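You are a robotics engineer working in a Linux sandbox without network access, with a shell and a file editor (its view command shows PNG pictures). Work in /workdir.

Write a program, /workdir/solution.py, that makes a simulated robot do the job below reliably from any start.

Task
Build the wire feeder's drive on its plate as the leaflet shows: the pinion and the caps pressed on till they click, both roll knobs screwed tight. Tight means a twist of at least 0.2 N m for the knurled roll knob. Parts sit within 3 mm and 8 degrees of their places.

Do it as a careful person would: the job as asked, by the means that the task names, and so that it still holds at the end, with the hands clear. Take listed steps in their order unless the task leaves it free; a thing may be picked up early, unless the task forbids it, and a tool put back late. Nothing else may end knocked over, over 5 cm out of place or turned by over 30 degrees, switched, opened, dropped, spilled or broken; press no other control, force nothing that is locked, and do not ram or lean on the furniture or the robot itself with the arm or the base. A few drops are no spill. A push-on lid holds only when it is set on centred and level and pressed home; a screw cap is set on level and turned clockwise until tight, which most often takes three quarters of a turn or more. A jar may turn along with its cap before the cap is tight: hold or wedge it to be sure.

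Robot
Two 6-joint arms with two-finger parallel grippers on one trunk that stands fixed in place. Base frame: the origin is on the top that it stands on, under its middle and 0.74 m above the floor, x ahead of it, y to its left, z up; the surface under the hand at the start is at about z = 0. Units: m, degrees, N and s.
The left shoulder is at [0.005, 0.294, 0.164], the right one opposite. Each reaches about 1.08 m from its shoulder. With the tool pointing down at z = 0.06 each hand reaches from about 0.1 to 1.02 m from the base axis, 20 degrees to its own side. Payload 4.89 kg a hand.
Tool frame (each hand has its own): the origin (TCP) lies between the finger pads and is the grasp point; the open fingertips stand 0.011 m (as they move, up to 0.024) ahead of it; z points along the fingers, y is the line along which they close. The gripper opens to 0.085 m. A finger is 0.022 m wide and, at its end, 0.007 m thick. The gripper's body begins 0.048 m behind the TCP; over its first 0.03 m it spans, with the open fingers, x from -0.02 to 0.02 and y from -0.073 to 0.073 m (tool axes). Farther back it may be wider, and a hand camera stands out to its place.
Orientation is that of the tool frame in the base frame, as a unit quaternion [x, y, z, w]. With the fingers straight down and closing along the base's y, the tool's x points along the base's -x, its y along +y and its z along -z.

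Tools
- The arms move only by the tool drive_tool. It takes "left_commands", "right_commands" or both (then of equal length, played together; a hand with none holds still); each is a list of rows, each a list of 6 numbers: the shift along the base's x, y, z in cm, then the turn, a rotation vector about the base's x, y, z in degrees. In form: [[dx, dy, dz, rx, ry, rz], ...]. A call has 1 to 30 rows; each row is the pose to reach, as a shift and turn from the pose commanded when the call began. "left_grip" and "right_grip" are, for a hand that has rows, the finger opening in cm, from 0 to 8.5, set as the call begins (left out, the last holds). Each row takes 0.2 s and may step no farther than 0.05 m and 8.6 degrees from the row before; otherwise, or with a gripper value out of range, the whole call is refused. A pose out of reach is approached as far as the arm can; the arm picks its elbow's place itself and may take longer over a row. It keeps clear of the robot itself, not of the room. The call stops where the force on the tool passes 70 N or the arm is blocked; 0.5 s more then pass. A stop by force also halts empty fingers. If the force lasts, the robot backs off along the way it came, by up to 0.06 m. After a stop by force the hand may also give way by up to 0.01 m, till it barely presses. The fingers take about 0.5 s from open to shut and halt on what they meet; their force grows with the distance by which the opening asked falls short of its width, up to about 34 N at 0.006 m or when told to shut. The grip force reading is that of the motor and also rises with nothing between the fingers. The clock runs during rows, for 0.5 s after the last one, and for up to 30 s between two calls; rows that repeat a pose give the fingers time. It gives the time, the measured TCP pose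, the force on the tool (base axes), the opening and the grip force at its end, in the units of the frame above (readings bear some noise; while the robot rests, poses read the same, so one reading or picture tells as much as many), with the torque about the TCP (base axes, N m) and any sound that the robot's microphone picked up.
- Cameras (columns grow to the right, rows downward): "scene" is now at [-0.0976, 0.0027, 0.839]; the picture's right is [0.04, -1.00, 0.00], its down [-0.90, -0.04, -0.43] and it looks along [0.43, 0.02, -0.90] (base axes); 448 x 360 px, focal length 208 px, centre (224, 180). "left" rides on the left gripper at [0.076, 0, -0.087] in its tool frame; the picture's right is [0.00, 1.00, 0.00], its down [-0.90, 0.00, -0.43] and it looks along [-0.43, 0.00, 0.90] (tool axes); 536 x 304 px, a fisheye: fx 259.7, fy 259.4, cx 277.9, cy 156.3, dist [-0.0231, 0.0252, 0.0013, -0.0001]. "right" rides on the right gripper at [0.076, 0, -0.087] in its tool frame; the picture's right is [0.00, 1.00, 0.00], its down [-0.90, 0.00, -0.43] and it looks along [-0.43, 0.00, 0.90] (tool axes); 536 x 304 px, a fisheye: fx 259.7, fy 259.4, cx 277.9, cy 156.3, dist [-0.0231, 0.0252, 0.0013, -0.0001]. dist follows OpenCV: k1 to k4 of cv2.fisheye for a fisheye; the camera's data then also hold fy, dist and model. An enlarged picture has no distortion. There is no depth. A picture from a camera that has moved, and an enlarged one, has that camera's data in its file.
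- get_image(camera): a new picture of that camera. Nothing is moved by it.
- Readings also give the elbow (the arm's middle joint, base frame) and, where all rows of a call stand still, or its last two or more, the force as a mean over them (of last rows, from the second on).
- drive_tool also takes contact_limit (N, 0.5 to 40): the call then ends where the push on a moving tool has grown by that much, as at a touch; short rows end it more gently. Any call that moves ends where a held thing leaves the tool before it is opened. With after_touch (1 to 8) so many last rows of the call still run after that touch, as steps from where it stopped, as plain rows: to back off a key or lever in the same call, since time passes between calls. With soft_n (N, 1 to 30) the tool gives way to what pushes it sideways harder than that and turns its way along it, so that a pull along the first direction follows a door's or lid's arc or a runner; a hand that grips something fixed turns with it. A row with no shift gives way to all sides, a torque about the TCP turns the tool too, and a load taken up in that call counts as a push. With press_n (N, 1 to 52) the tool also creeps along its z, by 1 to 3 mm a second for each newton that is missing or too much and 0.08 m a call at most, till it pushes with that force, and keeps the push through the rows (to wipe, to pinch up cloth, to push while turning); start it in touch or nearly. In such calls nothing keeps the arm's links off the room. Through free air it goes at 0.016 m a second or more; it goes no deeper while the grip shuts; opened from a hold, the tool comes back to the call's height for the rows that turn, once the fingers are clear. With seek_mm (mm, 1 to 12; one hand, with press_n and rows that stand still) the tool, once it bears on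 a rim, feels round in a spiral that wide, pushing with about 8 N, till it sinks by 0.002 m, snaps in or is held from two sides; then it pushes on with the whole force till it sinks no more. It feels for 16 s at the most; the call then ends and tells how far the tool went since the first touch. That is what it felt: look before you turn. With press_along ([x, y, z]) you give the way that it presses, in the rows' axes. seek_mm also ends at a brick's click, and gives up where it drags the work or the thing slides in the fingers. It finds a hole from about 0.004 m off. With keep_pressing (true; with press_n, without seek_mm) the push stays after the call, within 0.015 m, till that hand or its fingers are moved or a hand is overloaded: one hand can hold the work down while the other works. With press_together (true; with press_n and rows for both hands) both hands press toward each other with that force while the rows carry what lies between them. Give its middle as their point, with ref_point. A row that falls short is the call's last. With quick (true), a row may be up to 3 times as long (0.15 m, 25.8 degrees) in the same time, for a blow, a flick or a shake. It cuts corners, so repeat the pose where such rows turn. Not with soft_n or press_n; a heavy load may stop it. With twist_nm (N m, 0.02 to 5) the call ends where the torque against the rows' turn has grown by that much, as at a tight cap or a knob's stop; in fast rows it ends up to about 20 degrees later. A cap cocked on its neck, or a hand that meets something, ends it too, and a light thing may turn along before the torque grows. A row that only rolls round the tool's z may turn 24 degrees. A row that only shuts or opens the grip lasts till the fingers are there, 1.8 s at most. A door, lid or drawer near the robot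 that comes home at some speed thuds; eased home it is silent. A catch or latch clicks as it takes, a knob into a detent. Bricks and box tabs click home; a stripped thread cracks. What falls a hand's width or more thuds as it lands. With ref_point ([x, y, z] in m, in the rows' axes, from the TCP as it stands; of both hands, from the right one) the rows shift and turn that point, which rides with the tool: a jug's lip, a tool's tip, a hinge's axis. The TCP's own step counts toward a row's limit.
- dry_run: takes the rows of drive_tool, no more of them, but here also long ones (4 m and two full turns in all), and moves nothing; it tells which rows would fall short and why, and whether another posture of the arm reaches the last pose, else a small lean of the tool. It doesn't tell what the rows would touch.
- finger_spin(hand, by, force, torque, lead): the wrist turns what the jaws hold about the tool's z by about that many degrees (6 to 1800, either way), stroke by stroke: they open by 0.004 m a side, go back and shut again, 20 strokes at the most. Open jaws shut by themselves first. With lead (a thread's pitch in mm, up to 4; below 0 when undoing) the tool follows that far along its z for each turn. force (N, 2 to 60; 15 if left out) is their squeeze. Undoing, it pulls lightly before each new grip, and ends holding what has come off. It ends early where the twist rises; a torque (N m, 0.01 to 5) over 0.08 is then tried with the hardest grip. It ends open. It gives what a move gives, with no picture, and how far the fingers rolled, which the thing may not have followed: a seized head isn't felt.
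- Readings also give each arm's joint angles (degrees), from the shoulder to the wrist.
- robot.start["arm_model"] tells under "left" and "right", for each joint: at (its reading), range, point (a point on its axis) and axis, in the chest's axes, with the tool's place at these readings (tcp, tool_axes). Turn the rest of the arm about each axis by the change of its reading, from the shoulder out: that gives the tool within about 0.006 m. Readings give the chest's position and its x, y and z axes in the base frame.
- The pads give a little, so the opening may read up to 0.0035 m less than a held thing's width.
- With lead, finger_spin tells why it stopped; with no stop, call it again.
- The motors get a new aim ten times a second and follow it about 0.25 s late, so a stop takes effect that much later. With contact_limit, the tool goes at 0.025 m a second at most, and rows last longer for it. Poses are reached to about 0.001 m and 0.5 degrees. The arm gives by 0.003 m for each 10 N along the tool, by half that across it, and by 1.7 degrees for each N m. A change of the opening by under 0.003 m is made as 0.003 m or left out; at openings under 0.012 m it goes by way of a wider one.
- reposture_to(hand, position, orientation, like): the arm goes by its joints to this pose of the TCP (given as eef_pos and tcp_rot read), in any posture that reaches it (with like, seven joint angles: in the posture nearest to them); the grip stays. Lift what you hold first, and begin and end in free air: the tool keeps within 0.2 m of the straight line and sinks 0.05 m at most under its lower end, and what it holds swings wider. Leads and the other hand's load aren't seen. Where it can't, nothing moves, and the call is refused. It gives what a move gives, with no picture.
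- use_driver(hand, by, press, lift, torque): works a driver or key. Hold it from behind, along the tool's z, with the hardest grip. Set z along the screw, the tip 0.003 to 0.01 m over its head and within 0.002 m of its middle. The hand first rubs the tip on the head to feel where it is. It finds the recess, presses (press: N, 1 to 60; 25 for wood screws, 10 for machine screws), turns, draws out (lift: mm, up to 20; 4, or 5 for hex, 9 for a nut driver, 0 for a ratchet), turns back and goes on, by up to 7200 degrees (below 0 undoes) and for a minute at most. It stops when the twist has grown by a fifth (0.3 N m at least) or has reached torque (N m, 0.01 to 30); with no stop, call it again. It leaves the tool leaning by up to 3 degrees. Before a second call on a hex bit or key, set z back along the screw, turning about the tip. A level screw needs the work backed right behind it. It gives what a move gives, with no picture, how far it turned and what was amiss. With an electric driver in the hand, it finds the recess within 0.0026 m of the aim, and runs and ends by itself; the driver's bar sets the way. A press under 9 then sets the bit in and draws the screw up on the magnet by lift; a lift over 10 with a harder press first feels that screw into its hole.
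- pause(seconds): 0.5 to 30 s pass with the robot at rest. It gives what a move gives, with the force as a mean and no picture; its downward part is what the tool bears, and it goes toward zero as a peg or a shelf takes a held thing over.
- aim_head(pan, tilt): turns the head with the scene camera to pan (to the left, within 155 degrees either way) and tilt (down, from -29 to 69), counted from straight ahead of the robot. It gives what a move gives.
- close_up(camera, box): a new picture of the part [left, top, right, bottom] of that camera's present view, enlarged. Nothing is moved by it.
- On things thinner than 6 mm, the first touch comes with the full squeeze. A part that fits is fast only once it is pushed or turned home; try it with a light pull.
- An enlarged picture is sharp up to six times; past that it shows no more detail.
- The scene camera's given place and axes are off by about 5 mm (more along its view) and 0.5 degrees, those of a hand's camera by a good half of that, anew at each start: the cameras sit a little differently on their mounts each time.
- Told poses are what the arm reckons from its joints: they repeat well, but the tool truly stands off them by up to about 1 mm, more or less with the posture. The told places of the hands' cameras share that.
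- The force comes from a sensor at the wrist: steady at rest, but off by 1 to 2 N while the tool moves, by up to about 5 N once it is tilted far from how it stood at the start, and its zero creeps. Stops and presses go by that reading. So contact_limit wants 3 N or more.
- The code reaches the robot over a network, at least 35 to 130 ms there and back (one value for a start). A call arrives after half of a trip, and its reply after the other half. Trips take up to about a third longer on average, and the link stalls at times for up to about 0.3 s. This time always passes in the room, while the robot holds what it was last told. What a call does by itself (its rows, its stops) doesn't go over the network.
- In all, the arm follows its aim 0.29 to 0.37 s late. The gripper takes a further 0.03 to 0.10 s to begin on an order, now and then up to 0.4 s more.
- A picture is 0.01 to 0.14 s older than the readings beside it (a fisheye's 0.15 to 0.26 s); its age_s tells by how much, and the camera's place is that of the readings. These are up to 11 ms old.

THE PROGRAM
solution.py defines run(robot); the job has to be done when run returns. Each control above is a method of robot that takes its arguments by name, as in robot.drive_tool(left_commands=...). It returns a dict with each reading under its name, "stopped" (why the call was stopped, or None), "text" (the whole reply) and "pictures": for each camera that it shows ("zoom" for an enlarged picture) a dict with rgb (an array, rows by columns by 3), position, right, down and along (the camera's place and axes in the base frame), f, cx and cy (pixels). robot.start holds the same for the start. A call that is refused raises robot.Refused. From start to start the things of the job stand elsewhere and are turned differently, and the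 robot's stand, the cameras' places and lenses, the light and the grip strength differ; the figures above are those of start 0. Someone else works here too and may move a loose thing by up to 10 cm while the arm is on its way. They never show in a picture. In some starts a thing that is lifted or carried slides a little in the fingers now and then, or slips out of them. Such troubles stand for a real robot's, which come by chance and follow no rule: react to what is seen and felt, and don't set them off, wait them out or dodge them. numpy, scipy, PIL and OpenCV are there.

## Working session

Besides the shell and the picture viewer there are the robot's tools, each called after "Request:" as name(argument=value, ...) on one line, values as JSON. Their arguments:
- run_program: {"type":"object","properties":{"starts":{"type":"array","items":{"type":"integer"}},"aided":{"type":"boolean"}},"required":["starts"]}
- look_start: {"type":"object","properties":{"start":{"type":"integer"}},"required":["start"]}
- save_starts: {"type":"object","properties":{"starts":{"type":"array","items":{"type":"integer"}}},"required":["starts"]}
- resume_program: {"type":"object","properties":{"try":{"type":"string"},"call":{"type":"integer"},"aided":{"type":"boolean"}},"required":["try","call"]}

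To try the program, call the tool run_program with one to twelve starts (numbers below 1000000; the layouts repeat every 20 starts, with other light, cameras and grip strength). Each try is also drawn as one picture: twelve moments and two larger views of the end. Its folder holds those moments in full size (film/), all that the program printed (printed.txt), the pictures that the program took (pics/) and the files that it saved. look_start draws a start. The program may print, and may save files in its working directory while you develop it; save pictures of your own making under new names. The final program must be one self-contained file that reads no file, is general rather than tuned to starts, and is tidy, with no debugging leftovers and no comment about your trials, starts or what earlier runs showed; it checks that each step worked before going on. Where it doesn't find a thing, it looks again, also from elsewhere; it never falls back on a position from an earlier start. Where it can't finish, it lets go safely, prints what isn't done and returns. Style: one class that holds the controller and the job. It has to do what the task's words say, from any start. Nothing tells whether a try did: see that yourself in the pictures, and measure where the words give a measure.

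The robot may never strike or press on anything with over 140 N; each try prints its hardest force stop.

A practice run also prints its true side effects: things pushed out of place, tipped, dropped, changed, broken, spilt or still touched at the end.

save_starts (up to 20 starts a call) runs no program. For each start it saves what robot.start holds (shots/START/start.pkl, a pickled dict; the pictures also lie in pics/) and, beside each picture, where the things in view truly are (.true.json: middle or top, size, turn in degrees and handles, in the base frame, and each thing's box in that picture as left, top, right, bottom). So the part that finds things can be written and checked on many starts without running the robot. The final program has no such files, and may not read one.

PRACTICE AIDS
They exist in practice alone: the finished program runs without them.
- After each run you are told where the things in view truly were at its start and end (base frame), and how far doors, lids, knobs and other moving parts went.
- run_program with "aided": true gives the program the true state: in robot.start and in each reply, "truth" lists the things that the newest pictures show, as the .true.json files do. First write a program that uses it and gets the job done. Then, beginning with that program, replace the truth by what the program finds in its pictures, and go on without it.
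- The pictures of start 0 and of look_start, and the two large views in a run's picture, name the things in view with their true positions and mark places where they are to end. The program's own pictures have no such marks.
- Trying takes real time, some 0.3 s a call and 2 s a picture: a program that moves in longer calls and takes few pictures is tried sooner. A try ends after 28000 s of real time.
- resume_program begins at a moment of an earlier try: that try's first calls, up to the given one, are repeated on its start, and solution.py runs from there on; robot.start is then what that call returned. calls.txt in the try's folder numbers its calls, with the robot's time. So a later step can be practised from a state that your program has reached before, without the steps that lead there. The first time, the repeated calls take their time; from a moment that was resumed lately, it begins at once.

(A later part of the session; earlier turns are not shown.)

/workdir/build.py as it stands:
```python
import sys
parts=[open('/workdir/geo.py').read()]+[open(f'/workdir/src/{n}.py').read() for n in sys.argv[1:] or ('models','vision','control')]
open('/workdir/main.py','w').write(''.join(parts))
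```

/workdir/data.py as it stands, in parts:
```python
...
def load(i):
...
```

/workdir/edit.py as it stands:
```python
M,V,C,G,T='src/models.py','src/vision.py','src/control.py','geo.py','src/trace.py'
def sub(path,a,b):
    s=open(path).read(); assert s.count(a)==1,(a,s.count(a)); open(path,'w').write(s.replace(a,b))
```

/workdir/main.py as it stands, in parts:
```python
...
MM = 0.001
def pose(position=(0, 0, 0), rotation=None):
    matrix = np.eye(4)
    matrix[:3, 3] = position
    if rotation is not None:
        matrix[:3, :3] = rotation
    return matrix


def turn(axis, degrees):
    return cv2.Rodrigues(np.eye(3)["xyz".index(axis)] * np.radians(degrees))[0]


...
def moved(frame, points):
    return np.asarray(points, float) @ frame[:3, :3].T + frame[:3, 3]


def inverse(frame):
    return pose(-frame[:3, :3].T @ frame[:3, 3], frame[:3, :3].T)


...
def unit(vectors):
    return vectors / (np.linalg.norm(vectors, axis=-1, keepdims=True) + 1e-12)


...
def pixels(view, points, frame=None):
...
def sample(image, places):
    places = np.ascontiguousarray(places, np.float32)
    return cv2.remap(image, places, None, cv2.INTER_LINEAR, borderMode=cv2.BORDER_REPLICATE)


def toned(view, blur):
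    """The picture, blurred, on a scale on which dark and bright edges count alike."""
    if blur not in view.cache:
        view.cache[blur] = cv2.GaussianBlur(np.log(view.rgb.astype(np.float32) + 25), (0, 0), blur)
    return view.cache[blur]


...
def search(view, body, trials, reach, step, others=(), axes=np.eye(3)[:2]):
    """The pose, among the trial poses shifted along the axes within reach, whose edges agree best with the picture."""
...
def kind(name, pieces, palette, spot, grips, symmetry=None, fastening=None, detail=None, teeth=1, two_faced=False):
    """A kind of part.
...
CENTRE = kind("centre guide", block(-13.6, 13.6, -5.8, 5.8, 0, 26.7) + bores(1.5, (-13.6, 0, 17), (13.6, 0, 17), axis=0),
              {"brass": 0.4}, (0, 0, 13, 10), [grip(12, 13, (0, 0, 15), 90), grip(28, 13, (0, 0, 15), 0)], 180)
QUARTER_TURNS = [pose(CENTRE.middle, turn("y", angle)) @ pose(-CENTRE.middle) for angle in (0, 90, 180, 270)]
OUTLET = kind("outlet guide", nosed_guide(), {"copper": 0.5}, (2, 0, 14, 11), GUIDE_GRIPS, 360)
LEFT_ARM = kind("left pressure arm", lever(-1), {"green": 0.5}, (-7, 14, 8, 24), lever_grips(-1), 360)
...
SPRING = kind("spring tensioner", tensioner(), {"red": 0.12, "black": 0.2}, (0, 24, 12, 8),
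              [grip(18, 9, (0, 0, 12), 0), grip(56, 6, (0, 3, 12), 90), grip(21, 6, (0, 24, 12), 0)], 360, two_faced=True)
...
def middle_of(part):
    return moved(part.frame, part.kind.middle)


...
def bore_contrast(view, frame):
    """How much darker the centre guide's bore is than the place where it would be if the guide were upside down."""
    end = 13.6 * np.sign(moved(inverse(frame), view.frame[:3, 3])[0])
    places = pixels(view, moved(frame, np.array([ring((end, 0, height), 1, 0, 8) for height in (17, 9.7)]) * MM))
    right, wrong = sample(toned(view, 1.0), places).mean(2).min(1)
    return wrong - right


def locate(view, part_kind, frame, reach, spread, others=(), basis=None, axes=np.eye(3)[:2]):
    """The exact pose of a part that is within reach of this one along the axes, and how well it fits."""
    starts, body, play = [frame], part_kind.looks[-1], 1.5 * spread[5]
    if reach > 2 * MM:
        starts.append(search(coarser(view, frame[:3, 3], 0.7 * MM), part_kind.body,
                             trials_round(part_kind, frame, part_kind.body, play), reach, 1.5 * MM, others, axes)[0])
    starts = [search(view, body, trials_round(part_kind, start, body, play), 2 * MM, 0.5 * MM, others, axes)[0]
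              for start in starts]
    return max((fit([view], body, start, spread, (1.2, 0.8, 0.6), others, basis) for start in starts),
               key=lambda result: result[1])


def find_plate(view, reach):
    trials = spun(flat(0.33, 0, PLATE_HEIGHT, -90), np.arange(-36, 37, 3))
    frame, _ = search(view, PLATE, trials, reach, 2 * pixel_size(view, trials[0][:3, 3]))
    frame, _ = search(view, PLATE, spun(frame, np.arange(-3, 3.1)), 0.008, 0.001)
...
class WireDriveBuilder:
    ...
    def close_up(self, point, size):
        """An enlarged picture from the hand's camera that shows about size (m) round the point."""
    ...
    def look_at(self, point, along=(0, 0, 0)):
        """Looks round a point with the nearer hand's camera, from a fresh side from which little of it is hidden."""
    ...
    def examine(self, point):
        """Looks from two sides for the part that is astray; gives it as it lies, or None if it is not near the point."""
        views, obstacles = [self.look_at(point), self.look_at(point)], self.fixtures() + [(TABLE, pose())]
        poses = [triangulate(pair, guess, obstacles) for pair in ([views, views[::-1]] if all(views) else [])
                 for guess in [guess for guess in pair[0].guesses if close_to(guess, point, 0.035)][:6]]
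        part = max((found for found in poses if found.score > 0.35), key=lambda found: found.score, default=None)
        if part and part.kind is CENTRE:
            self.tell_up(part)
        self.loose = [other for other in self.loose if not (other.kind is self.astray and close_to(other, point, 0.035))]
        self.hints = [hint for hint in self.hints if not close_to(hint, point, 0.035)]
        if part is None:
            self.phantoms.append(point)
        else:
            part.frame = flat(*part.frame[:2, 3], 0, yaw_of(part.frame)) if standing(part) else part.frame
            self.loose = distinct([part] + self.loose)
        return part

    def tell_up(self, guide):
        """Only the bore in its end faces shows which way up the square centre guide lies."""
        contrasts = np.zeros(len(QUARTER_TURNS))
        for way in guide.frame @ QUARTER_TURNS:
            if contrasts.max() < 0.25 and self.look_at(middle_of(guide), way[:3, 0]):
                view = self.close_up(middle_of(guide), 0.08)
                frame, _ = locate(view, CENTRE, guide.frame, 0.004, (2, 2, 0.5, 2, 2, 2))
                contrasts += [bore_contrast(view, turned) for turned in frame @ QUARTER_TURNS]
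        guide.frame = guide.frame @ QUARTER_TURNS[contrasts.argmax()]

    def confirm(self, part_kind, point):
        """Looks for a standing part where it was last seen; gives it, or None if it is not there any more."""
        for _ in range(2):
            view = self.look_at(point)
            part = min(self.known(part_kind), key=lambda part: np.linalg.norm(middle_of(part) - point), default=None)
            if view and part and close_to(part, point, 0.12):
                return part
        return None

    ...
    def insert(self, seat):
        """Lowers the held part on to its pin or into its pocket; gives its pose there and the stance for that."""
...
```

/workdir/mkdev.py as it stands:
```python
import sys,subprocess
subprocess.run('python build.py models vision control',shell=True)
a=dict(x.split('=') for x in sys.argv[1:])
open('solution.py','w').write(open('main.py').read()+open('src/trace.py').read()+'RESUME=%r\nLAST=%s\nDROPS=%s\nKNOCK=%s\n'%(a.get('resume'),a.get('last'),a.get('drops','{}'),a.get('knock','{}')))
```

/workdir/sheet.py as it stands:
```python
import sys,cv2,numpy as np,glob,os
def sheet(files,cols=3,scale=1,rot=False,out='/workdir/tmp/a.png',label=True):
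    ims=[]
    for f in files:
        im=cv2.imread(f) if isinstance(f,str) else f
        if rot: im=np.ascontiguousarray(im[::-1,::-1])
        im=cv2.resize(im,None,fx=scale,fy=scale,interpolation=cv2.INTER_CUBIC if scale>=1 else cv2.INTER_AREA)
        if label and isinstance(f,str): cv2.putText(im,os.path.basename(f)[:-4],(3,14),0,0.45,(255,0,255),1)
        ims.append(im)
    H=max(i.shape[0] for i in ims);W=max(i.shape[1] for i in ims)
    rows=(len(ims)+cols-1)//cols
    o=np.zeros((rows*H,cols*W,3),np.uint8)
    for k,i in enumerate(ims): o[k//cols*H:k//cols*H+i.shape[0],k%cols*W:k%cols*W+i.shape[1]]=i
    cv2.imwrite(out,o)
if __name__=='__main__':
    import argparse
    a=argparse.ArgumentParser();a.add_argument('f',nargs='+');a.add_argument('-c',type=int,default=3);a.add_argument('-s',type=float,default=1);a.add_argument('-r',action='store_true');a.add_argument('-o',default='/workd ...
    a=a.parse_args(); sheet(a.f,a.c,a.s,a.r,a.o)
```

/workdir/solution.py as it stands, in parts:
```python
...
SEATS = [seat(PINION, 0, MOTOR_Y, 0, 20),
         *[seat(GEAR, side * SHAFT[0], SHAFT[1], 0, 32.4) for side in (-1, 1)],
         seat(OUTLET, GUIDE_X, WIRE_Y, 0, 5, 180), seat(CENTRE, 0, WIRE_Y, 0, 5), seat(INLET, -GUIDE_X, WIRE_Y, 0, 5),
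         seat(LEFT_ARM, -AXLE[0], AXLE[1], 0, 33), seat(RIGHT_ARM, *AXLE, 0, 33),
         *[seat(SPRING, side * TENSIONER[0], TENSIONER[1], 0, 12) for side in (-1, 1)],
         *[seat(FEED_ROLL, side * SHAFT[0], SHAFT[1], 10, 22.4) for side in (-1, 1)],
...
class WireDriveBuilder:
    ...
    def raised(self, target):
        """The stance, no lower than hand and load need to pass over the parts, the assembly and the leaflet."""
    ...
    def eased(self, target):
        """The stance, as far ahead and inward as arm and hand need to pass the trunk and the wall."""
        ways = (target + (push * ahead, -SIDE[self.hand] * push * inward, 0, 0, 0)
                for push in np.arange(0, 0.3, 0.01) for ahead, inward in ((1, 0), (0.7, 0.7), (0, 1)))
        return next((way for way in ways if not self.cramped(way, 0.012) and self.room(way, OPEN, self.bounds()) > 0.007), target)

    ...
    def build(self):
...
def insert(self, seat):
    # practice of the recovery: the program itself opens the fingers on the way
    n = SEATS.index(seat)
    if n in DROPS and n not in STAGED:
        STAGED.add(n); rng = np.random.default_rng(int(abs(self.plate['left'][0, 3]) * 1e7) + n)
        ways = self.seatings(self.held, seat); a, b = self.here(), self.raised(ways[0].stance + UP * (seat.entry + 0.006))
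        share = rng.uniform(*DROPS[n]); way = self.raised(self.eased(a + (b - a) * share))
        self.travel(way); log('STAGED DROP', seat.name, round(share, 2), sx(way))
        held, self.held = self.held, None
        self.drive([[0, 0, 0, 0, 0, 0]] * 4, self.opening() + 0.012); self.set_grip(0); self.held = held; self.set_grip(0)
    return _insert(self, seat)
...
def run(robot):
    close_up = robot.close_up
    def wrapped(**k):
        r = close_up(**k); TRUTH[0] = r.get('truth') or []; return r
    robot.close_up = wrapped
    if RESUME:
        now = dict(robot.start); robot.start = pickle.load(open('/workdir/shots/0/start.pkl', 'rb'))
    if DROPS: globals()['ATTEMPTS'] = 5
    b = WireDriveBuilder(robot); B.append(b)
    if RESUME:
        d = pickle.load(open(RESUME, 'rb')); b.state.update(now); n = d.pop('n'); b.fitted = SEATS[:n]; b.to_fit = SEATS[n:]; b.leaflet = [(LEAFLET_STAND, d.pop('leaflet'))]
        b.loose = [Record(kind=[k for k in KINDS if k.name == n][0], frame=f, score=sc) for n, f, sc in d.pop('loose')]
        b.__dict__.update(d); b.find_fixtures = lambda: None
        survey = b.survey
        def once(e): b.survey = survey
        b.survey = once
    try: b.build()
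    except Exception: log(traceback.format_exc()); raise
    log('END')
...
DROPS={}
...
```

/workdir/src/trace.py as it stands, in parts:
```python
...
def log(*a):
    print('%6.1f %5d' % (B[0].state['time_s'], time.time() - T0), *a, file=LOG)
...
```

```bash
cd /workdir && cat > tmp/coil2.py <<'EOF'
from lib import *
import collections
data=pickle.load(open('tmp/coil.pkl','rb'))
def coil_contrast(view, frame, y0=-21.67):
    around, along = np.meshgrid(np.radians(np.arange(-180, 180, 6)), np.arange(-22.3, -15.9, 0.1), indexing="ij")
    normals = np.stack([np.sin(around), 0 * around, np.cos(around)], -1)
    points = (5.4 * normals + np.stack([0 * along, along, 0 * along + 11.9], -1)) * MM
    facing = normals[:, 0] @ unit(moved(inverse(frame), view.frame[:3, 3]) - points.mean((0, 1))) > 0.7
    if not facing.any(): return 0.0
    grey = sample(toned(view, 0.8), pixels(view, moved(frame, points))).mean(2)[facing]
    grey -= grey.mean(1, keepdims=True)
    return np.mean(grey * np.cos(2 * np.pi * (along - y0) / 2.15 - around)[facing]) / (grey.std()+1e-3)
for y0 in (-21.2,-21.45,-21.67,-21.9,-20.73):
    res=collections.defaultdict(list)
    for run,n,tag,tt,tilt,v,fr in data:
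        if tt in (0,180) and tilt<10:
            e=unit(moved(inverse(fr),v.frame[:3,3])-SPRING.middle)
            res[tag,tt,abs(e[1])>0.35].append(coil_contrast(v,fr,y0))
    print(y0)
    for k in sorted(res):
        a=np.array(res[k]); print('  ',k,len(a),'mean %.2f sd %.2f neg %d'%(a.mean(),a.std(),(a<0).sum()))
EOF
PYTHONPATH=$PYTHONPATH:. python tmp/coil2.py
```

```text
-21.2
   ('aim', 0, np.True_) 54 mean -0.16 sd 0.23 neg 42
   ('aim', 180, np.True_) 6 mean -0.11 sd 0.17 neg 4
   ('pick', 0, np.False_) 4 mean 0.37 sd 0.11 neg 0
   ('pick', 0, np.True_) 79 mean 0.13 sd 0.25 neg 23
   ('pick', 180, np.True_) 4 mean -0.29 sd 0.16 neg 4
   ('seated', 0, np.False_) 77 mean 0.10 sd 0.28 neg 31
   ('seated', 0, np.True_) 75 mean 0.17 sd 0.23 neg 24
   ('seated', 180, np.False_) 3 mean -0.05 sd 0.02 neg 3
   ('seated', 180, np.True_) 4 mean -0.22 sd 0.08 neg 4
-21.45
   ('aim', 0, np.True_) 54 mean 0.19 sd 0.22 neg 10
   ('aim', 180, np.True_) 6 mean -0.18 sd 0.13 neg 6
   ('pick', 0, np.False_) 4 mean 0.52 sd 0.02 neg 0
   ('pick', 0, np.True_) 79 mean 0.41 sd 0.19 neg 5
   ('pick', 180, np.True_) 4 mean -0.47 sd 0.06 neg 4
   ('seated', 0, np.False_) 77 mean 0.34 sd 0.18 neg 3
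   ('seated', 0, np.True_) 75 mean 0.39 sd 0.18 neg 0
   ('seated', 180, np.False_) 3 mean -0.30 sd 0.01 neg 3
   ('seated', 180, np.True_) 4 mean -0.49 sd 0.04 neg 4
-21.67
   ('aim', 0, np.True_) 54 mean 0.42 sd 0.14 neg 2
   ('aim', 180, np.True_) 6 mean -0.17 sd 0.18 neg 5
   ('pick', 0, np.False_) 4 mean 0.44 sd 0.09 neg 0
   ('pick', 0, np.True_) 79 mean 0.49 sd 0.10 neg 0
   ('pick', 180, np.True_) 4 mean -0.43 sd 0.08 neg 4
   ('seated', 0, np.False_) 77 mean 0.42 sd 0.12 neg 0
   ('seated', 0, np.True_) 75 mean 0.42 sd 0.14 neg 0
   ('seated', 180, np.False_) 3 mean -0.39 sd 0.01 neg 3
   ('seated', 180, np.True_) 4 mean -0.52 sd 0.02 neg 4
-21.9
   ('aim', 0, np.True_) 54 mean 0.49 sd 0.11 neg 0
   ('aim', 180, np.True_) 6 mean -0.09 sd 0.23 neg 4
   ('pick', 0, np.False_) 4 mean 0.16 sd 0.15 neg 1
   ('pick', 0, np.True_) 79 mean 0.36 sd 0.15 neg 2
   ('pick', 180, np.True_) 4 mean -0.20 sd 0.16 neg 3
   ('seated', 0, np.False_) 77 mean 0.32 sd 0.21 neg 7
   ('seated', 0, np.True_) 75 mean 0.27 sd 0.18 neg 2
   ('seated', 180, np.False_) 3 mean -0.32 sd 0.02 neg 3
   ('seated', 180, np.True_) 4 mean -0.34 sd 0.07 neg 4
-20.73
   ('aim', 0, np.True_) 54 mean -0.49 sd 0.11 neg 54
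   ('aim', 180, np.True_) 6 mean 0.13 sd 0.22 neg 1
   ('pick', 0, np.False_) 4 mean -0.29 sd 0.13 neg 4
   ('pick', 0, np.True_) 79 mean -0.44 sd 0.11 neg 79
   ('pick', 180, np.True_) 4 mean 0.31 sd 0.13 neg 0
   ('seated', 0, np.False_) 77 mean -0.38 sd 0.17 neg 75
   ('seated', 0, np.True_) 75 mean -0.35 sd 0.16 neg 75
   ('seated', 180, np.False_) 3 mean 0.37 sd 0.01 neg 0
   ('seated', 180, np.True_) 4 mean 0.44 sd 0.05 neg 0
```

```bash
cd /workdir && cat > tmp/aimq.py <<'EOF'
import glob,re,collections,numpy as np,os
R=collections.defaultdict(list); low=[]
for f in sorted(glob.glob('runs/0[23]*_start*/log.txt')):
    seat=None; L=open(f).read().split('\n')
    for i,l in enumerate(L):
        m=re.search(r'SEAT (\d+) (.*)',l)
        if m: seat=re.sub('^(left|right) ','',m[2])
        m=re.search(r'locate aim o(\d+) q ([\d.]+) .* tilt ([\d.]+) truth \(\[(.*?)\], (\d+)',l)
        if m:
            q=float(m[2]); R[seat].append((q,int(m[5])))
            if q<0.58: low.append((os.path.dirname(f)[5:],seat,m[1],q,m[5],' | '.join(x[13:70].strip() for x in L[i+1:i+6] if re.search('!!|feel_down|seated T|seated F',x))))
for k,v in R.items():
    a=np.array(v); g=a[(a[:,1]<4)|(a[:,1]>176),0]; print(k,len(g),np.percentile(g,[0,1,5,50]).round(2))
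for x in low: print(*x)
EOF
python tmp/aimq.py | cut -c1-220
```

```text
motor pinion 44 [0.65 0.67 0.69 0.78]
roll gear 91 [0.44 0.49 0.66 0.85]
outlet guide 59 [0.6  0.61 0.63 0.74]
centre guide 49 [0.7  0.73 0.77 0.87]
inlet guide 43 [0.57 0.59 0.62 0.73]
pressure arm 78 [0.66 0.74 0.81 0.9 ]
spring tensioner 75 [0.58 0.62 0.68 0.75]
feed roll 73 [0.59 0.6  0.64 0.88]
pressure roll 78 [0.59 0.68 0.83 0.91]
roll knob 67 [0.57 0.65 0.8  0.89]
axle cap 74 [0.76 0.8  0.85 0.94]
pivot cap 2 [0.9 0.9 0.9 0.9]
021_start1 roll gear 33 0.47 10 feel_down (24.6, 0.0385)
021_start1 roll gear 34 0.49 9 feel_down (24.6, 0.0385) | !! insert RuntimeError it does not go on to its place
021_start1 roll gear 43 0.49 10 feel_down (23.7, 0.0387)
021_start1 roll gear 44 0.48 10 feel_down (33.5, 0.0387) | !! insert RuntimeError it does not go on to its place
021_start1 roll gear 51 0.49 11 feel_down (22.6, 0.0393)
021_start1 roll gear 52 0.54 10 feel_down (15.8, 0.0393) | !! insert RuntimeError it does not go on to its place
022_start17 pressure roll 164 0.33 24 !! aim RuntimeError it has shifted in the fingers | !! insert RuntimeError it has shifted in the fingers | feel_down (10.6, 0.0385)
022_start17 pressure roll 169 0.33 24 !! aim RuntimeError it has shifted in the fingers | !! insert RuntimeError it has shifted in the fingers | feel_down (10.6, 0.0385)
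022_start17 pressure roll 174 0.34 24 !! aim RuntimeError it has shifted in the fingers | !! insert RuntimeError it has shifted in the fingers | feel_down (4.8, 0.0375)
022_start17 pressure roll 179 0.35 27 !! aim RuntimeError it has shifted in the fingers | !! insert RuntimeError it has shifted in the fingers | feel_down (11.8, 0.0375)
022_start17 roll knob 216 0.57 0 feel_down (5.7, 0.0267)
025_start102 pressure arm 46 0.45 7 feel_down (6.0, 0.0082)
025_start102 pressure arm 48 0.55 7 !! aim RuntimeError it has shifted in the fingers | !! insert RuntimeError it has shifted in the fingers | feel_down (0.2, 0.0082)
025_start116 roll gear 18 0.42 47 feel_down (33.8, 0.0384)
025_start119 roll gear 21 0.44 0 !! aim RuntimeError it has shifted in the fingers | !! insert RuntimeError it has shifted in the fingers | feel_down (4.8, 0.0384)
025_start119 roll gear 25 0.5 0 feel_down (30.3, 0.0384) | seated True
028_start108 inlet guide 56 0.57 0 feel_down (4.0, 0.0159) | seated True
030_start214 roll gear 16 0.52 8 feel_down (24.0, 0.0387)
030_start216 roll gear 23 0.34 55 !! aim RuntimeError it has shifted in the fingers | !! insert RuntimeError it has shifted in the fingers | feel_down (19.4, 0.0392)
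034_start302 roll gear 21 0.56 0 feel_down (11.9, 0.0384) | seated True
034_start302 pressure arm 43 0.56 5 !! aim RuntimeError it has shifted in the fingers | !! insert RuntimeError it has shifted in the fingers | feel_down (5.2, 0.0082)
034_start316 roll gear 24 0.44 48 feel_down (38.0, 0.0384)
034_start316 roll gear 25 0.38 39 feel_down (35.4, 0.0384)
034_start316 roll gear 26 0.39 39 feel_down (35.7, 0.0384) | !! insert RuntimeError it does not go on to its place
034_start336 roll gear 19 0.37 48 feel_down (30.3, 0.0384)
034_start336 roll gear 20 0.42 10 feel_down (30.9, 0.0384)
034_start336 pressure arm 41 0.41 18 !! aim RuntimeError it has shifted in the fingers | !! insert RuntimeError it has shifted in the fingers | feel_down (10.1, 0.008)
```

```bash
cd /workdir && mkdir -p old/v7 && cp -r src geo.py old/v7/ && cat > tmp/e.py <<'EOF'
import sys; sys.path.insert(0,'/workdir')
from edit import *
sub(M,'''QUARTER_TURNS = [pose(CENTRE.middle, turn("y", angle)) @ pose(-CENTRE.middle) for angle in (0, 90, 180, 270)]
''','')
sub(V,'''    return wrong - right

''','''    return wrong - right


def coil_contrast(view, frame):
    """How well the stripes on a tensioner follow its spring's turns, which lie half a pitch off if it is upside down."""
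    around, along = np.meshgrid(np.radians(np.arange(0, 360, 6)), np.arange(-22.3, -15.9, 0.1), indexing="ij")
    points = np.dstack([5.4 * np.sin(around), along, 11.9 + 5.4 * np.cos(around)]) * MM
    middle = points.mean((0, 1))
    front = unit(points[:, 32] - middle) @ unit((moved(inverse(frame), view.frame[:3, 3]) - middle) * (1, 0, 1)) > 0.75
    grey = sample(toned(view, 0.8), pixels(view, moved(frame, points[front]))).mean(2)
    grey -= grey.mean(1, keepdims=True)
    return np.mean(grey * np.cos(2 * np.pi * (along + 21.67) / 2.15 - around)[front]) / (grey.std() + 0.001)


# For parts whose outline is the same after these turns about their y axis, the mark that shows which way is up.
UP_MARKS = {CENTRE.name: ((0, 90, 180, 270), bore_contrast), SPRING.name: ((0, 180), coil_contrast)}

''')
sub(C,'''        if part and part.kind is CENTRE:
            self.tell_up(part)''','''        if part and part.kind.name in UP_MARKS:
            self.tell_up(part)''')
s=open(C).read(); a=s.index('    def tell_up'); b=s.index('    def confirm')
s=s[:a]+'''    def tell_up(self, part):
        """Looks closely for the mark that shows which way up a part lies, and corrects its pose."""
        angles, contrast = UP_MARKS[part.kind.name]
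        turns = np.array([pose(part.kind.middle, turn("y", angle)) @ pose(-part.kind.middle) for angle in angles])
        contrasts = np.zeros(len(turns))
        for way in part.frame @ turns:
            if contrasts.max() < 0.25 and self.look_at(middle_of(part), way[:3, 0]):
                view = self.close_up(middle_of(part), 2 * part.kind.radius + 0.04)
                frame, _ = locate(view, part.kind, part.frame, 0.004, (2, 2, 0.5, 2, 2, 2), (), pose(middle_of(part)))
                contrasts += [contrast(view, turned) for turned in frame @ turns]
        part.frame = part.frame @ turns[contrasts.argmax()]

'''+s[b:]
open(C,'w').write(s)
EOF
python tmp/e.py && python build.py && cat > tmp/coil3.py <<'EOF'
from lib import *
import collections
data=pickle.load(open('tmp/coil.pkl','rb'))
res=collections.defaultdict(list)
T=pose(SPRING.middle, turn("y", 180)) @ pose(-SPRING.middle)
for run,n,tag,tt,tilt,v,fr in data:
    if tag!='aim' and (tt in (0,180) and tilt<10 or tilt>10):
        res[tag,tt,round(tilt/10)*10].append((coil_contrast(v,fr),coil_contrast(v,fr@T)))
for k in sorted(res):
    a=np.array(res[k]); print('  ',k,len(a),a.mean(0).round(2),a.min(0).round(2),a.max(0).round(2))
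print(2*CENTRE.radius+0.04)
EOF
PYTHONPATH=$PYTHONPATH:. python tmp/coil3.py; grep -n QUARTER main.py src/trace.py lib.py
```

```text
   ('pick', 0, 0) 83 [ 0.49 -0.49] [ 0.17 -0.61] [ 0.61 -0.17]
   ('pick', 0, 170) 1 [-0.28  0.28] [-0.28  0.28] [-0.28  0.28]
   ('pick', 0, 180) 1 [-0.47  0.47] [-0.47  0.47] [-0.47  0.47]
   ('pick', 90, 10) 1 [ 0.47 -0.47] [ 0.47 -0.47] [ 0.47 -0.47]
   ('pick', 90, 90) 2 [-0.38  0.38] [-0.43  0.33] [-0.33  0.43]
   ('pick', 180, 0) 4 [-0.42  0.42] [-0.5  0.3] [-0.3  0.5]
   ('seated', 0, 0) 152 [ 0.41 -0.41] [ 0.07 -0.65] [ 0.65 -0.07]
   ('seated', 180, 0) 7 [-0.45  0.45] [-0.55  0.34] [-0.34  0.55]
0.0798408082247336
```

```bash
cd /workdir && cat > tmp/e.py <<'EOF'
import sys; sys.path.insert(0,'/workdir')
from edit import *
sub(T,"share = rng.uniform(*DROPS[n]); way = self.raised(self.eased(a + (b - a) * share))","share = rng.uniform(*DROPS[n][:2]); way = self.raised(self.eased(a + (b - a) * share + (0, 0, rng.uniform(0, 0.04) * len(DROPS[n][2:]), 0, sum(rng.uniform(-60, 45) for _ in DROPS[n][2:]))))")
sub(T,"    try: b.build()","    if FIRST: b.to_fit = SEATS[FIRST:]\n    try: b.build()")
s=open('mkdev.py').read().replace("KNOCK=%s\\n'%(","KNOCK=%s\\nFIRST=%s\\n'%(").replace("a.get('knock','{}')))","a.get('knock','{}'),a.get('first')))"); open('mkdev.py','w').write(s)
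EOF
python tmp/e.py && python mkdev.py first=8 last=10 "drops={8:(0.05,0.9,1),9:(0.05,0.9,1)}" && tail -7 solution.py
```

```text
    except Exception: log(traceback.format_exc()); raise
    log('END')
RESUME=None
LAST=10
DROPS={8:(0.05,0.9,1),9:(0.05,0.9,1)}
KNOCK={}
FIRST=8
```

Request:
run_program(starts=[400,401,403,404,405,406,407,408], aided=true)

```text
start 400: the program ran to its end; ended at 696 s after 311 calls; force stops 0; side effects: none; picture: runs/035_start400/film.png
truly, at the start (base frame, m): centre wire guide middle [0.281, -0.168, 0.014], turned -69.0 degrees; inlet wire guide middle [0.253, 0.177, 0.013], turned -120.0 degrees; outlet wire guide middle [0.177, -0.149, 0.013], turned -67.0 degrees; roll gear middle [0.207, 0.044, 0.005], turned -103.0 degrees; grooved feed roll middle [0.325, 0.233, 0.007], turned -78.0 degrees; plain pressure roll middle [0.345, 0.319, 0.007], turned -105.0 degrees; left pressure arm middle [0.379, 0.144, 0.017], turned -64.0 degrees; spring tensioner middle [0.331, 0.443, 0.012], turned -95.0 degrees; roll gear middle [0.341, -0.147, 0.005], turned -117.0 degrees; grooved feed roll middle [0.35, -0.235, 0.007], turned -75.0 degrees; plain pressure roll middle [0.358, -0.303, 0.007], turned -104.0 degrees; right pressure arm middle [0.457, -0.227, 0.017], turned -65.0 degrees; spring tensioner middle [0.464, -0.421, 0.012], turned -98.0 degrees; motor pinion middle [0.182, 0.129, 0.011], turned -85.0 degrees; knurled roll knob middle [0.177, 0.229, 0.009], turned -103.0 degrees; axle cap middle [0.438, 0.329, 0.007], turned -67.0 degrees
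truly, at the end (base frame, m): centre wire guide middle [0.281, -0.168, 0.014], turned -69.0 degrees; inlet wire guide middle [0.253, 0.177, 0.013], turned -120.0 degrees; outlet wire guide middle [0.177, -0.149, 0.013], turned -67.0 degrees; roll gear middle [0.207, 0.044, 0.005], turned -103.0 degrees; grooved feed roll middle [0.325, 0.233, 0.007], turned -78.0 degrees; plain pressure roll middle [0.345, 0.319, 0.007], turned -105.0 degrees; left pressure arm middle [0.379, 0.144, 0.017], turned -64.0 degrees; spring tensioner middle [0.383, 0.082, 0.078], turned -90.0 degrees; roll gear middle [0.341, -0.147, 0.005], turned -117.0 degrees; grooved feed roll middle [0.35, -0.235, 0.007], turned -75.0 degrees; plain pressure roll middle [0.358, -0.303, 0.007], turned -104.0 degrees; right pressure arm middle [0.457, -0.227, 0.017], turned -65.0 degrees; spring tensioner middle [0.383, -0.082, 0.078], turned -89.0 degrees; motor pinion middle [0.182, 0.129, 0.011], turned -85.0 degrees; knurled roll knob middle [0.177, 0.229, 0.009], turned -103.0 degrees; axle cap middle [0.438, 0.329, 0.007], turned -67.0 degrees
left spring tensioner: it is no longer where it was seen
left spring tensioner: it slipped out of the fingers
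left spring tensioner: it slipped out of the fingers
left spring tensioner: it does not go on to its place
right spring tensioner: it slipped out of the fingers
Stopped: practice limit
Not done: left feed roll, right feed roll, left pressure roll, right pressure roll, left roll knob, right roll knob, left axle cap, right axle cap, left pivot cap, right pivot cap

start 401: the program ran to its end; ended at 638 s after 240 calls; force stops 0; side effects: none; picture: runs/035_start401/film.png
truly, at the start (base frame, m): centre wire guide middle [0.273, -0.168, 0.014], turned -107.0 degrees; inlet wire guide middle [0.217, 0.223, 0.013], turned -60.0 degrees; outlet wire guide middle [0.142, -0.219, 0.013], turned -123.0 degrees; roll gear middle [0.42, 0.121, 0.005], turned -68.0 degrees; grooved feed roll middle [0.333, 0.238, 0.007], turned -88.0 degrees; plain pressure roll middle [0.315, 0.317, 0.007], turned -95.0 degrees; left pressure arm middle [0.425, 0.212, 0.017], turned -112.0 degrees; spring tensioner middle [0.363, 0.425, 0.012], turned -54.0 degrees; roll gear middle [0.345, -0.16, 0.005], turned -100.0 degrees; grooved feed roll middle [0.354, -0.257, 0.007], turned -89.0 degrees; plain pressure roll middle [0.359, -0.336, 0.007], turned -127.0 degrees; right pressure arm middle [0.435, -0.239, 0.017], turned -84.0 degrees; spring tensioner middle [0.466, -0.395, 0.012], turned -121.0 degrees; motor pinion middle [0.328, 0.145, 0.011], turned -59.0 degrees; knurled roll knob middle [0.256, 0.297, 0.009], turned -65.0 degrees; axle cap middle [0.419, 0.297, 0.007], turned -95.0 degrees
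truly, at the end (base frame, m): centre wire guide middle [0.273, -0.168, 0.014], turned -107.0 degrees; inlet wire guide middle [0.217, 0.223, 0.013], turned -60.0 degrees; outlet wire guide middle [0.142, -0.219, 0.013], turned -123.0 degrees; roll gear middle [0.42, 0.121, 0.005], turned -68.0 degrees; grooved feed roll middle [0.333, 0.238, 0.007], turned -88.0 degrees; plain pressure roll middle [0.315, 0.317, 0.007], turned -95.0 degrees; left pressure arm middle [0.425, 0.212, 0.017], turned -112.0 degrees; spring tensioner middle [0.383, -0.082, 0.078], turned -90.0 degrees; roll gear middle [0.345, -0.16, 0.005], turned -100.0 degrees; grooved feed roll middle [0.354, -0.257, 0.007], turned -89.0 degrees; plain pressure roll middle [0.359, -0.336, 0.007], turned -127.0 degrees; right pressure arm middle [0.435, -0.244, 0.017], turned -89.0 degrees; spring tensioner middle [0.383, 0.082, 0.078], turned -90.0 degrees; motor pinion middle [0.328, 0.145, 0.011], turned -59.0 degrees; knurled roll knob middle [0.256, 0.297, 0.009], turned -65.0 degrees; axle cap middle [0.419, 0.297, 0.007], turned -95.0 degrees
left spring tensioner: it slipped out of the fingers
right spring tensioner: it slipped out of the fingers
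Stopped: practice limit
Not done: left feed roll, right feed roll, left pressure roll, right pressure roll, left roll knob, right roll knob, left axle cap, right axle cap, left pivot cap, right pivot cap

start 403: the program ran to its end; ended at 714 s after 282 calls; force stops 0; side effects: none; picture: runs/035_start403/film.png
truly, at the start (base frame, m): centre wire guide middle [0.206, -0.108, 0.014], turned -86.0 degrees; inlet wire guide middle [0.144, 0.212, 0.013], turned -91.0 degrees; outlet wire guide middle [0.167, -0.187, 0.013], turned -74.0 degrees; roll gear middle [0.34, 0.122, 0.005], turned -109.0 degrees; grooved feed roll middle [0.338, 0.257, 0.007], turned -108.0 degrees; plain pressure roll middle [0.201, 0.308, 0.007], turned -68.0 degrees; left pressure arm middle [0.428, 0.209, 0.017], turned -89.0 degrees; spring tensioner middle [0.456, 0.404, 0.012], turned -89.0 degrees; roll gear middle [0.323, -0.207, 0.005], turned -66.0 degrees; grooved feed roll middle [0.422, -0.133, 0.007], turned -98.0 degrees; plain pressure roll middle [0.21, -0.349, 0.007], turned -104.0 degrees; right pressure arm middle [0.433, -0.235, 0.017], turned -86.0 degrees; spring tensioner middle [0.376, -0.374, 0.012], turned -114.0 degrees; motor pinion middle [0.199, 0.123, 0.011], turned -110.0 degrees; knurled roll knob middle [0.345, 0.314, 0.009], turned -82.0 degrees; axle cap middle [0.287, 0.351, 0.007], turned -112.0 degrees
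truly, at the end (base frame, m): centre wire guide middle [0.206, -0.108, 0.014], turned -86.0 degrees; inlet wire guide middle [0.144, 0.212, 0.013], turned -91.0 degrees; outlet wire guide middle [0.167, -0.187, 0.013], turned -74.0 degrees; roll gear middle [0.34, 0.122, 0.005], turned -109.0 degrees; grooved feed roll middle [0.338, 0.257, 0.007], turned -108.0 degrees; plain pressure roll middle [0.201, 0.308, 0.007], turned -68.0 degrees; left pressure arm middle [0.428, 0.21, 0.017], turned -89.0 degrees; spring tensioner middle [0.383, 0.082, 0.078], turned -90.0 degrees; roll gear middle [0.323, -0.207, 0.005], turned -66.0 degrees; grooved feed roll middle [0.422, -0.133, 0.007], turned -98.0 degrees; plain pressure roll middle [0.21, -0.349, 0.007], turned -104.0 degrees; right pressure arm middle [0.433, -0.235, 0.017], turned -86.0 degrees; spring tensioner middle [0.383, -0.082, 0.078], turned -90.0 degrees; motor pinion middle [0.199, 0.123, 0.011], turned -110.0 degrees; knurled roll knob middle [0.345, 0.314, 0.009], turned -82.0 degrees; axle cap middle [0.287, 0.351, 0.007], turned -112.0 degrees
left spring tensioner: it slipped out of the fingers
right spring tensioner: it slipped out of the fingers
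Stopped: practice limit
Not done: left feed roll, right feed roll, left pressure roll, right pressure roll, left roll knob, right roll knob, left axle cap, right axle cap, left pivot cap, right pivot cap

start 404: the program ran to its end; ended at 577 s after 243 calls; force stops 0; side effects: none; picture: runs/035_start404/film.png
truly, at the start (base frame, m): centre wire guide middle [0.303, -0.209, 0.014], turned -100.0 degrees; inlet wire guide middle [0.224, 0.187, 0.013], turned -112.0 degrees; outlet wire guide middle [0.216, -0.182, 0.013], turned -103.0 degrees; roll gear middle [0.334, 0.176, 0.005], turned -93.0 degrees; grooved feed roll middle [0.353, 0.27, 0.007], turned -93.0 degrees; plain pressure roll middle [0.356, 0.337, 0.007], turned -96.0 degrees; left pressure arm middle [0.44, 0.246, 0.017], turned -89.0 degrees; spring tensioner middle [0.456, 0.397, 0.012], turned -62.0 degrees; roll gear middle [0.421, -0.053, 0.005], turned -116.0 degrees; grooved feed roll middle [0.349, -0.259, 0.007], turned -91.0 degrees; plain pressure roll middle [0.328, -0.323, 0.007], turned -84.0 degrees; right pressure arm middle [0.426, -0.242, 0.017], turned -82.0 degrees; spring tensioner middle [0.343, -0.4, 0.012], turned -71.0 degrees; motor pinion middle [0.175, 0.118, 0.011], turned -122.0 degrees; knurled roll knob middle [0.214, 0.242, 0.009], turned -60.0 degrees; axle cap middle [0.298, 0.311, 0.007], turned -56.0 degrees
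truly, at the end (base frame, m): centre wire guide middle [0.303, -0.209, 0.014], turned -100.0 degrees; inlet wire guide middle [0.224, 0.187, 0.013], turned -112.0 degrees; outlet wire guide middle [0.216, -0.182, 0.013], turned -103.0 degrees; roll gear middle [0.334, 0.176, 0.005], turned -93.0 degrees; grooved feed roll middle [0.353, 0.27, 0.007], turned -93.0 degrees; plain pressure roll middle [0.356, 0.337, 0.007], turned -96.0 degrees; left pressure arm middle [0.44, 0.246, 0.017], turned -89.0 degrees; spring tensioner middle [0.383, 0.082, 0.078], turned -90.0 degrees; roll gear middle [0.421, -0.053, 0.005], turned -116.0 degrees; grooved feed roll middle [0.349, -0.259, 0.007], turned -91.0 degrees; plain pressure roll middle [0.328, -0.323, 0.007], turned -84.0 degrees; right pressure arm middle [0.426, -0.242, 0.017], turned -82.0 degrees; spring tensioner middle [0.383, -0.082, 0.078], turned -90.0 degrees; motor pinion middle [0.175, 0.118, 0.011], turned -122.0 degrees; knurled roll knob middle [0.214, 0.242, 0.009], turned -60.0 degrees; axle cap middle [0.298, 0.311, 0.007], turned -56.0 degrees
left spring tensioner: it slipped out of the fingers
left spring tensioner: it slipped out of the fingers
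right spring tensioner: it slipped out of the fingers
Stopped: practice limit
Not done: left feed roll, right feed roll, left pressure roll, right pressure roll, left roll knob, right roll knob, left axle cap, right axle cap, left pivot cap, right pivot cap

start 405: the program ran to its end; ended at 731 s after 240 calls; force stops 0; side effects: none; picture: runs/035_start405/film.png
truly, at the start (base frame, m): centre wire guide middle [0.168, -0.114, 0.014], turned -102.0 degrees; inlet wire guide middle [0.265, 0.26, 0.013], turned -52.0 degrees; outlet wire guide middle [0.154, -0.169, 0.013], turned -94.0 degrees; roll gear middle [0.328, 0.146, 0.005], turned -97.0 degrees; grooved feed roll middle [0.325, 0.238, 0.007], turned -102.0 degrees; plain pressure roll middle [0.348, 0.329, 0.007], turned -70.0 degrees; left pressure arm middle [0.411, 0.223, 0.017], turned -103.0 degrees; spring tensioner middle [0.378, 0.382, 0.012], turned -86.0 degrees; roll gear middle [0.208, -0.051, 0.005], turned -81.0 degrees; grooved feed roll middle [0.343, -0.232, 0.007], turned -86.0 degrees; plain pressure roll middle [0.362, -0.312, 0.007], turned -80.0 degrees; right pressure arm middle [0.413, -0.194, 0.017], turned -94.0 degrees; spring tensioner middle [0.475, -0.417, 0.012], turned -91.0 degrees; motor pinion middle [0.149, 0.15, 0.011], turned -69.0 degrees; knurled roll knob middle [0.17, 0.283, 0.009], turned -118.0 degrees; axle cap middle [0.482, 0.327, 0.007], turned -104.0 degrees
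truly, at the end (base frame, m): centre wire guide middle [0.168, -0.114, 0.014], turned -102.0 degrees; inlet wire guide middle [0.265, 0.26, 0.013], turned -52.0 degrees; outlet wire guide middle [0.154, -0.169, 0.013], turned -94.0 degrees; roll gear middle [0.328, 0.146, 0.005], turned -97.0 degrees; grooved feed roll middle [0.325, 0.238, 0.007], turned -102.0 degrees; plain pressure roll middle [0.348, 0.329, 0.007], turned -70.0 degrees; left pressure arm middle [0.411, 0.223, 0.017], turned -103.0 degrees; spring tensioner middle [0.383, -0.082, 0.078], turned -90.0 degrees; roll gear middle [0.208, -0.051, 0.005], turned -81.0 degrees; grooved feed roll middle [0.343, -0.232, 0.007], turned -86.0 degrees; plain pressure roll middle [0.362, -0.312, 0.007], turned -80.0 degrees; right pressure arm middle [0.413, -0.194, 0.017], turned -94.0 degrees; spring tensioner middle [0.383, 0.082, 0.078], turned -90.0 degrees; motor pinion middle [0.149, 0.15, 0.011], turned -69.0 degrees; knurled roll knob middle [0.17, 0.283, 0.009], turned -118.0 degrees; axle cap middle [0.482, 0.327, 0.007], turned -104.0 degrees
left spring tensioner: it slipped out of the fingers
right spring tensioner: it slipped out of the fingers
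Stopped: practice limit
Not done: left feed roll, right feed roll, left pressure roll, right pressure roll, left roll knob, right roll knob, left axle cap, right axle cap, left pivot cap, right pivot cap

start 406: the program ran to its end; ended at 379 s after 174 calls; force stops 0; side effects: none; picture: runs/035_start406/film.png
truly, at the start (base frame, m): centre wire guide middle [0.166, -0.113, 0.014], turned -69.0 degrees; inlet wire guide middle [0.238, 0.224, 0.013], turned -77.0 degrees; outlet wire guide middle [0.22, -0.287, 0.013], turned -76.0 degrees; roll gear middle [0.362, 0.18, 0.005], turned -94.0 degrees; grooved feed roll middle [0.318, 0.26, 0.007], turned -72.0 degrees; plain pressure roll middle [0.324, 0.34, 0.007], turned -61.0 degrees; left pressure arm middle [0.458, 0.159, 0.017], turned -97.0 degrees; spring tensioner middle [0.389, 0.419, 0.012], turned -109.0 degrees; roll gear middle [0.332, -0.187, 0.005], turned -67.0 degrees; grooved feed roll middle [0.321, -0.253, 0.007], turned -99.0 degrees; plain pressure roll middle [0.323, -0.322, 0.007], turned -99.0 degrees; right pressure arm middle [0.411, -0.204, 0.017], turned -107.0 degrees; spring tensioner middle [0.335, -0.389, 0.012], turned -96.0 degrees; motor pinion middle [0.185, 0.156, 0.011], turned -69.0 degrees; knurled roll knob middle [0.19, 0.34, 0.009], turned -86.0 degrees; axle cap middle [0.548, 0.208, 0.007], turned -81.0 degrees
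truly, at the end (base frame, m): centre wire guide middle [0.166, -0.113, 0.014], turned -69.0 degrees; inlet wire guide middle [0.238, 0.224, 0.013], turned -77.0 degrees; outlet wire guide middle [0.22, -0.287, 0.013], turned -76.0 degrees; roll gear middle [0.362, 0.18, 0.005], turned -94.0 degrees; grooved feed roll middle [0.318, 0.26, 0.007], turned -72.0 degrees; plain pressure roll middle [0.324, 0.339, 0.007], turned -61.0 degrees; left pressure arm middle [0.458, 0.159, 0.017], turned -97.0 degrees; spring tensioner middle [0.383, 0.082, 0.078], turned -90.0 degrees; roll gear middle [0.332, -0.187, 0.005], turned -67.0 degrees; grooved feed roll middle [0.321, -0.253, 0.007], turned -99.0 degrees; plain pressure roll middle [0.323, -0.322, 0.007], turned -99.0 degrees; right pressure arm middle [0.411, -0.204, 0.017], turned -107.0 degrees; spring tensioner middle [0.383, -0.082, 0.078], turned -90.0 degrees; motor pinion middle [0.185, 0.156, 0.011], turned -69.0 degrees; knurled roll knob middle [0.19, 0.34, 0.009], turned -86.0 degrees; axle cap middle [0.548, 0.208, 0.007], turned -81.0 degrees
left spring tensioner: it slipped out of the fingers
right spring tensioner: it slipped out of the fingers
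Stopped: practice limit
Not done: left feed roll, right feed roll, left pressure roll, right pressure roll, left roll knob, right roll knob, left axle cap, right axle cap, left pivot cap, right pivot cap

start 407: the program ran to its end; ended at 523 s after 205 calls; force stops 0; side effects: none; picture: runs/035_start407/film.png
truly, at the start (base frame, m): centre wire guide middle [0.237, -0.164, 0.014], turned -61.0 degrees; inlet wire guide middle [0.18, 0.159, 0.013], turned -83.0 degrees; outlet wire guide middle [0.177, -0.263, 0.013], turned -52.0 degrees; roll gear middle [0.329, 0.138, 0.005], turned -93.0 degrees; grooved feed roll middle [0.345, 0.228, 0.007], turned -91.0 degrees; plain pressure roll middle [0.35, 0.335, 0.007], turned -82.0 degrees; left pressure arm middle [0.411, 0.224, 0.017], turned -88.0 degrees; spring tensioner middle [0.432, 0.377, 0.012], turned -71.0 degrees; roll gear middle [0.309, -0.164, 0.005], turned -82.0 degrees; grooved feed roll middle [0.446, -0.123, 0.007], turned -122.0 degrees; plain pressure roll middle [0.355, -0.315, 0.007], turned -97.0 degrees; right pressure arm middle [0.423, -0.221, 0.017], turned -96.0 degrees; spring tensioner middle [0.431, -0.407, 0.012], turned -89.0 degrees; motor pinion middle [0.203, 0.066, 0.011], turned -118.0 degrees; knurled roll knob middle [0.156, 0.325, 0.009], turned -79.0 degrees; axle cap middle [0.293, 0.197, 0.007], turned -67.0 degrees
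truly, at the end (base frame, m): centre wire guide middle [0.237, -0.164, 0.014], turned -61.0 degrees; inlet wire guide middle [0.18, 0.159, 0.013], turned -83.0 degrees; outlet wire guide middle [0.177, -0.263, 0.013], turned -52.0 degrees; roll gear middle [0.329, 0.138, 0.005], turned -93.0 degrees; grooved feed roll middle [0.345, 0.228, 0.007], turned -91.0 degrees; plain pressure roll middle [0.35, 0.335, 0.007], turned -82.0 degrees; left pressure arm middle [0.411, 0.224, 0.017], turned -88.0 degrees; spring tensioner middle [0.383, -0.082, 0.078], turned -90.0 degrees; roll gear middle [0.309, -0.164, 0.005], turned -82.0 degrees; grooved feed roll middle [0.446, -0.123, 0.007], turned -122.0 degrees; plain pressure roll middle [0.355, -0.315, 0.007], turned -97.0 degrees; right pressure arm middle [0.421, -0.221, 0.017], turned -96.0 degrees; spring tensioner middle [0.383, 0.082, 0.078], turned -90.0 degrees; motor pinion middle [0.203, 0.066, 0.011], turned -118.0 degrees; knurled roll knob middle [0.156, 0.325, 0.009], turned -79.0 degrees; axle cap middle [0.293, 0.197, 0.007], turned -67.0 degrees
left spring tensioner: it slipped out of the fingers
right spring tensioner: it slipped out of the fingers
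Stopped: practice limit
Not done: left feed roll, right feed roll, left pressure roll, right pressure roll, left roll knob, right roll knob, left axle cap, right axle cap, left pivot cap, right pivot cap

start 408: the program ran to its end; ended at 456 s after 185 calls; force stops 0; side effects: none; picture: runs/035_start408/film.png
truly, at the start (base frame, m): centre wire guide middle [0.139, -0.07, 0.014], turned -127.0 degrees; inlet wire guide middle [0.172, 0.165, 0.013], turned -54.0 degrees; outlet wire guide middle [0.142, -0.125, 0.013], turned -80.0 degrees; roll gear middle [0.438, 0.045, 0.005], turned -101.0 degrees; grooved feed roll middle [0.332, 0.24, 0.007], turned -89.0 degrees; plain pressure roll middle [0.339, 0.312, 0.007], turned -66.0 degrees; left pressure arm middle [0.44, 0.22, 0.017], turned -110.0 degrees; spring tensioner middle [0.401, 0.408, 0.012], turned -116.0 degrees; roll gear middle [0.211, -0.141, 0.005], turned -124.0 degrees; grooved feed roll middle [0.319, -0.247, 0.007], turned -119.0 degrees; plain pressure roll middle [0.333, -0.338, 0.007], turned -109.0 degrees; right pressure arm middle [0.436, -0.111, 0.017], turned -127.0 degrees; spring tensioner middle [0.379, -0.419, 0.012], turned -59.0 degrees; motor pinion middle [0.325, 0.143, 0.011], turned -63.0 degrees; knurled roll knob middle [0.252, 0.304, 0.009], turned -117.0 degrees; axle cap middle [0.408, 0.302, 0.007], turned -105.0 degrees
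truly, at the end (base frame, m): centre wire guide middle [0.139, -0.07, 0.014], turned -127.0 degrees; inlet wire guide middle [0.172, 0.165, 0.013], turned -54.0 degrees; outlet wire guide middle [0.142, -0.125, 0.013], turned -80.0 degrees; roll gear middle [0.438, 0.045, 0.005], turned -101.0 degrees; grooved feed roll middle [0.332, 0.24, 0.007], turned -89.0 degrees; plain pressure roll middle [0.339, 0.312, 0.007], turned -66.0 degrees; left pressure arm middle [0.44, 0.22, 0.017], turned -110.0 degrees; spring tensioner middle [0.383, 0.082, 0.078], turned -90.0 degrees; roll gear middle [0.211, -0.141, 0.005], turned -124.0 degrees; grooved feed roll middle [0.319, -0.247, 0.007], turned -119.0 degrees; plain pressure roll middle [0.333, -0.338, 0.007], turned -109.0 degrees; right pressure arm middle [0.436, -0.111, 0.017], turned -127.0 degrees; spring tensioner middle [0.383, -0.082, 0.078], turned -90.0 degrees; motor pinion middle [0.325, 0.143, 0.011], turned -63.0 degrees; knurled roll knob middle [0.252, 0.304, 0.009], turned -117.0 degrees; axle cap middle [0.408, 0.302, 0.007], turned -105.0 degrees
left spring tensioner: it slipped out of the fingers
right spring tensioner: it slipped out of the fingers
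Stopped: practice limit
Not done: left feed roll, right feed roll, left pressure roll, right pressure roll, left roll knob, right roll knob, left axle cap, right axle cap, left pivot cap, right pivot cap
```

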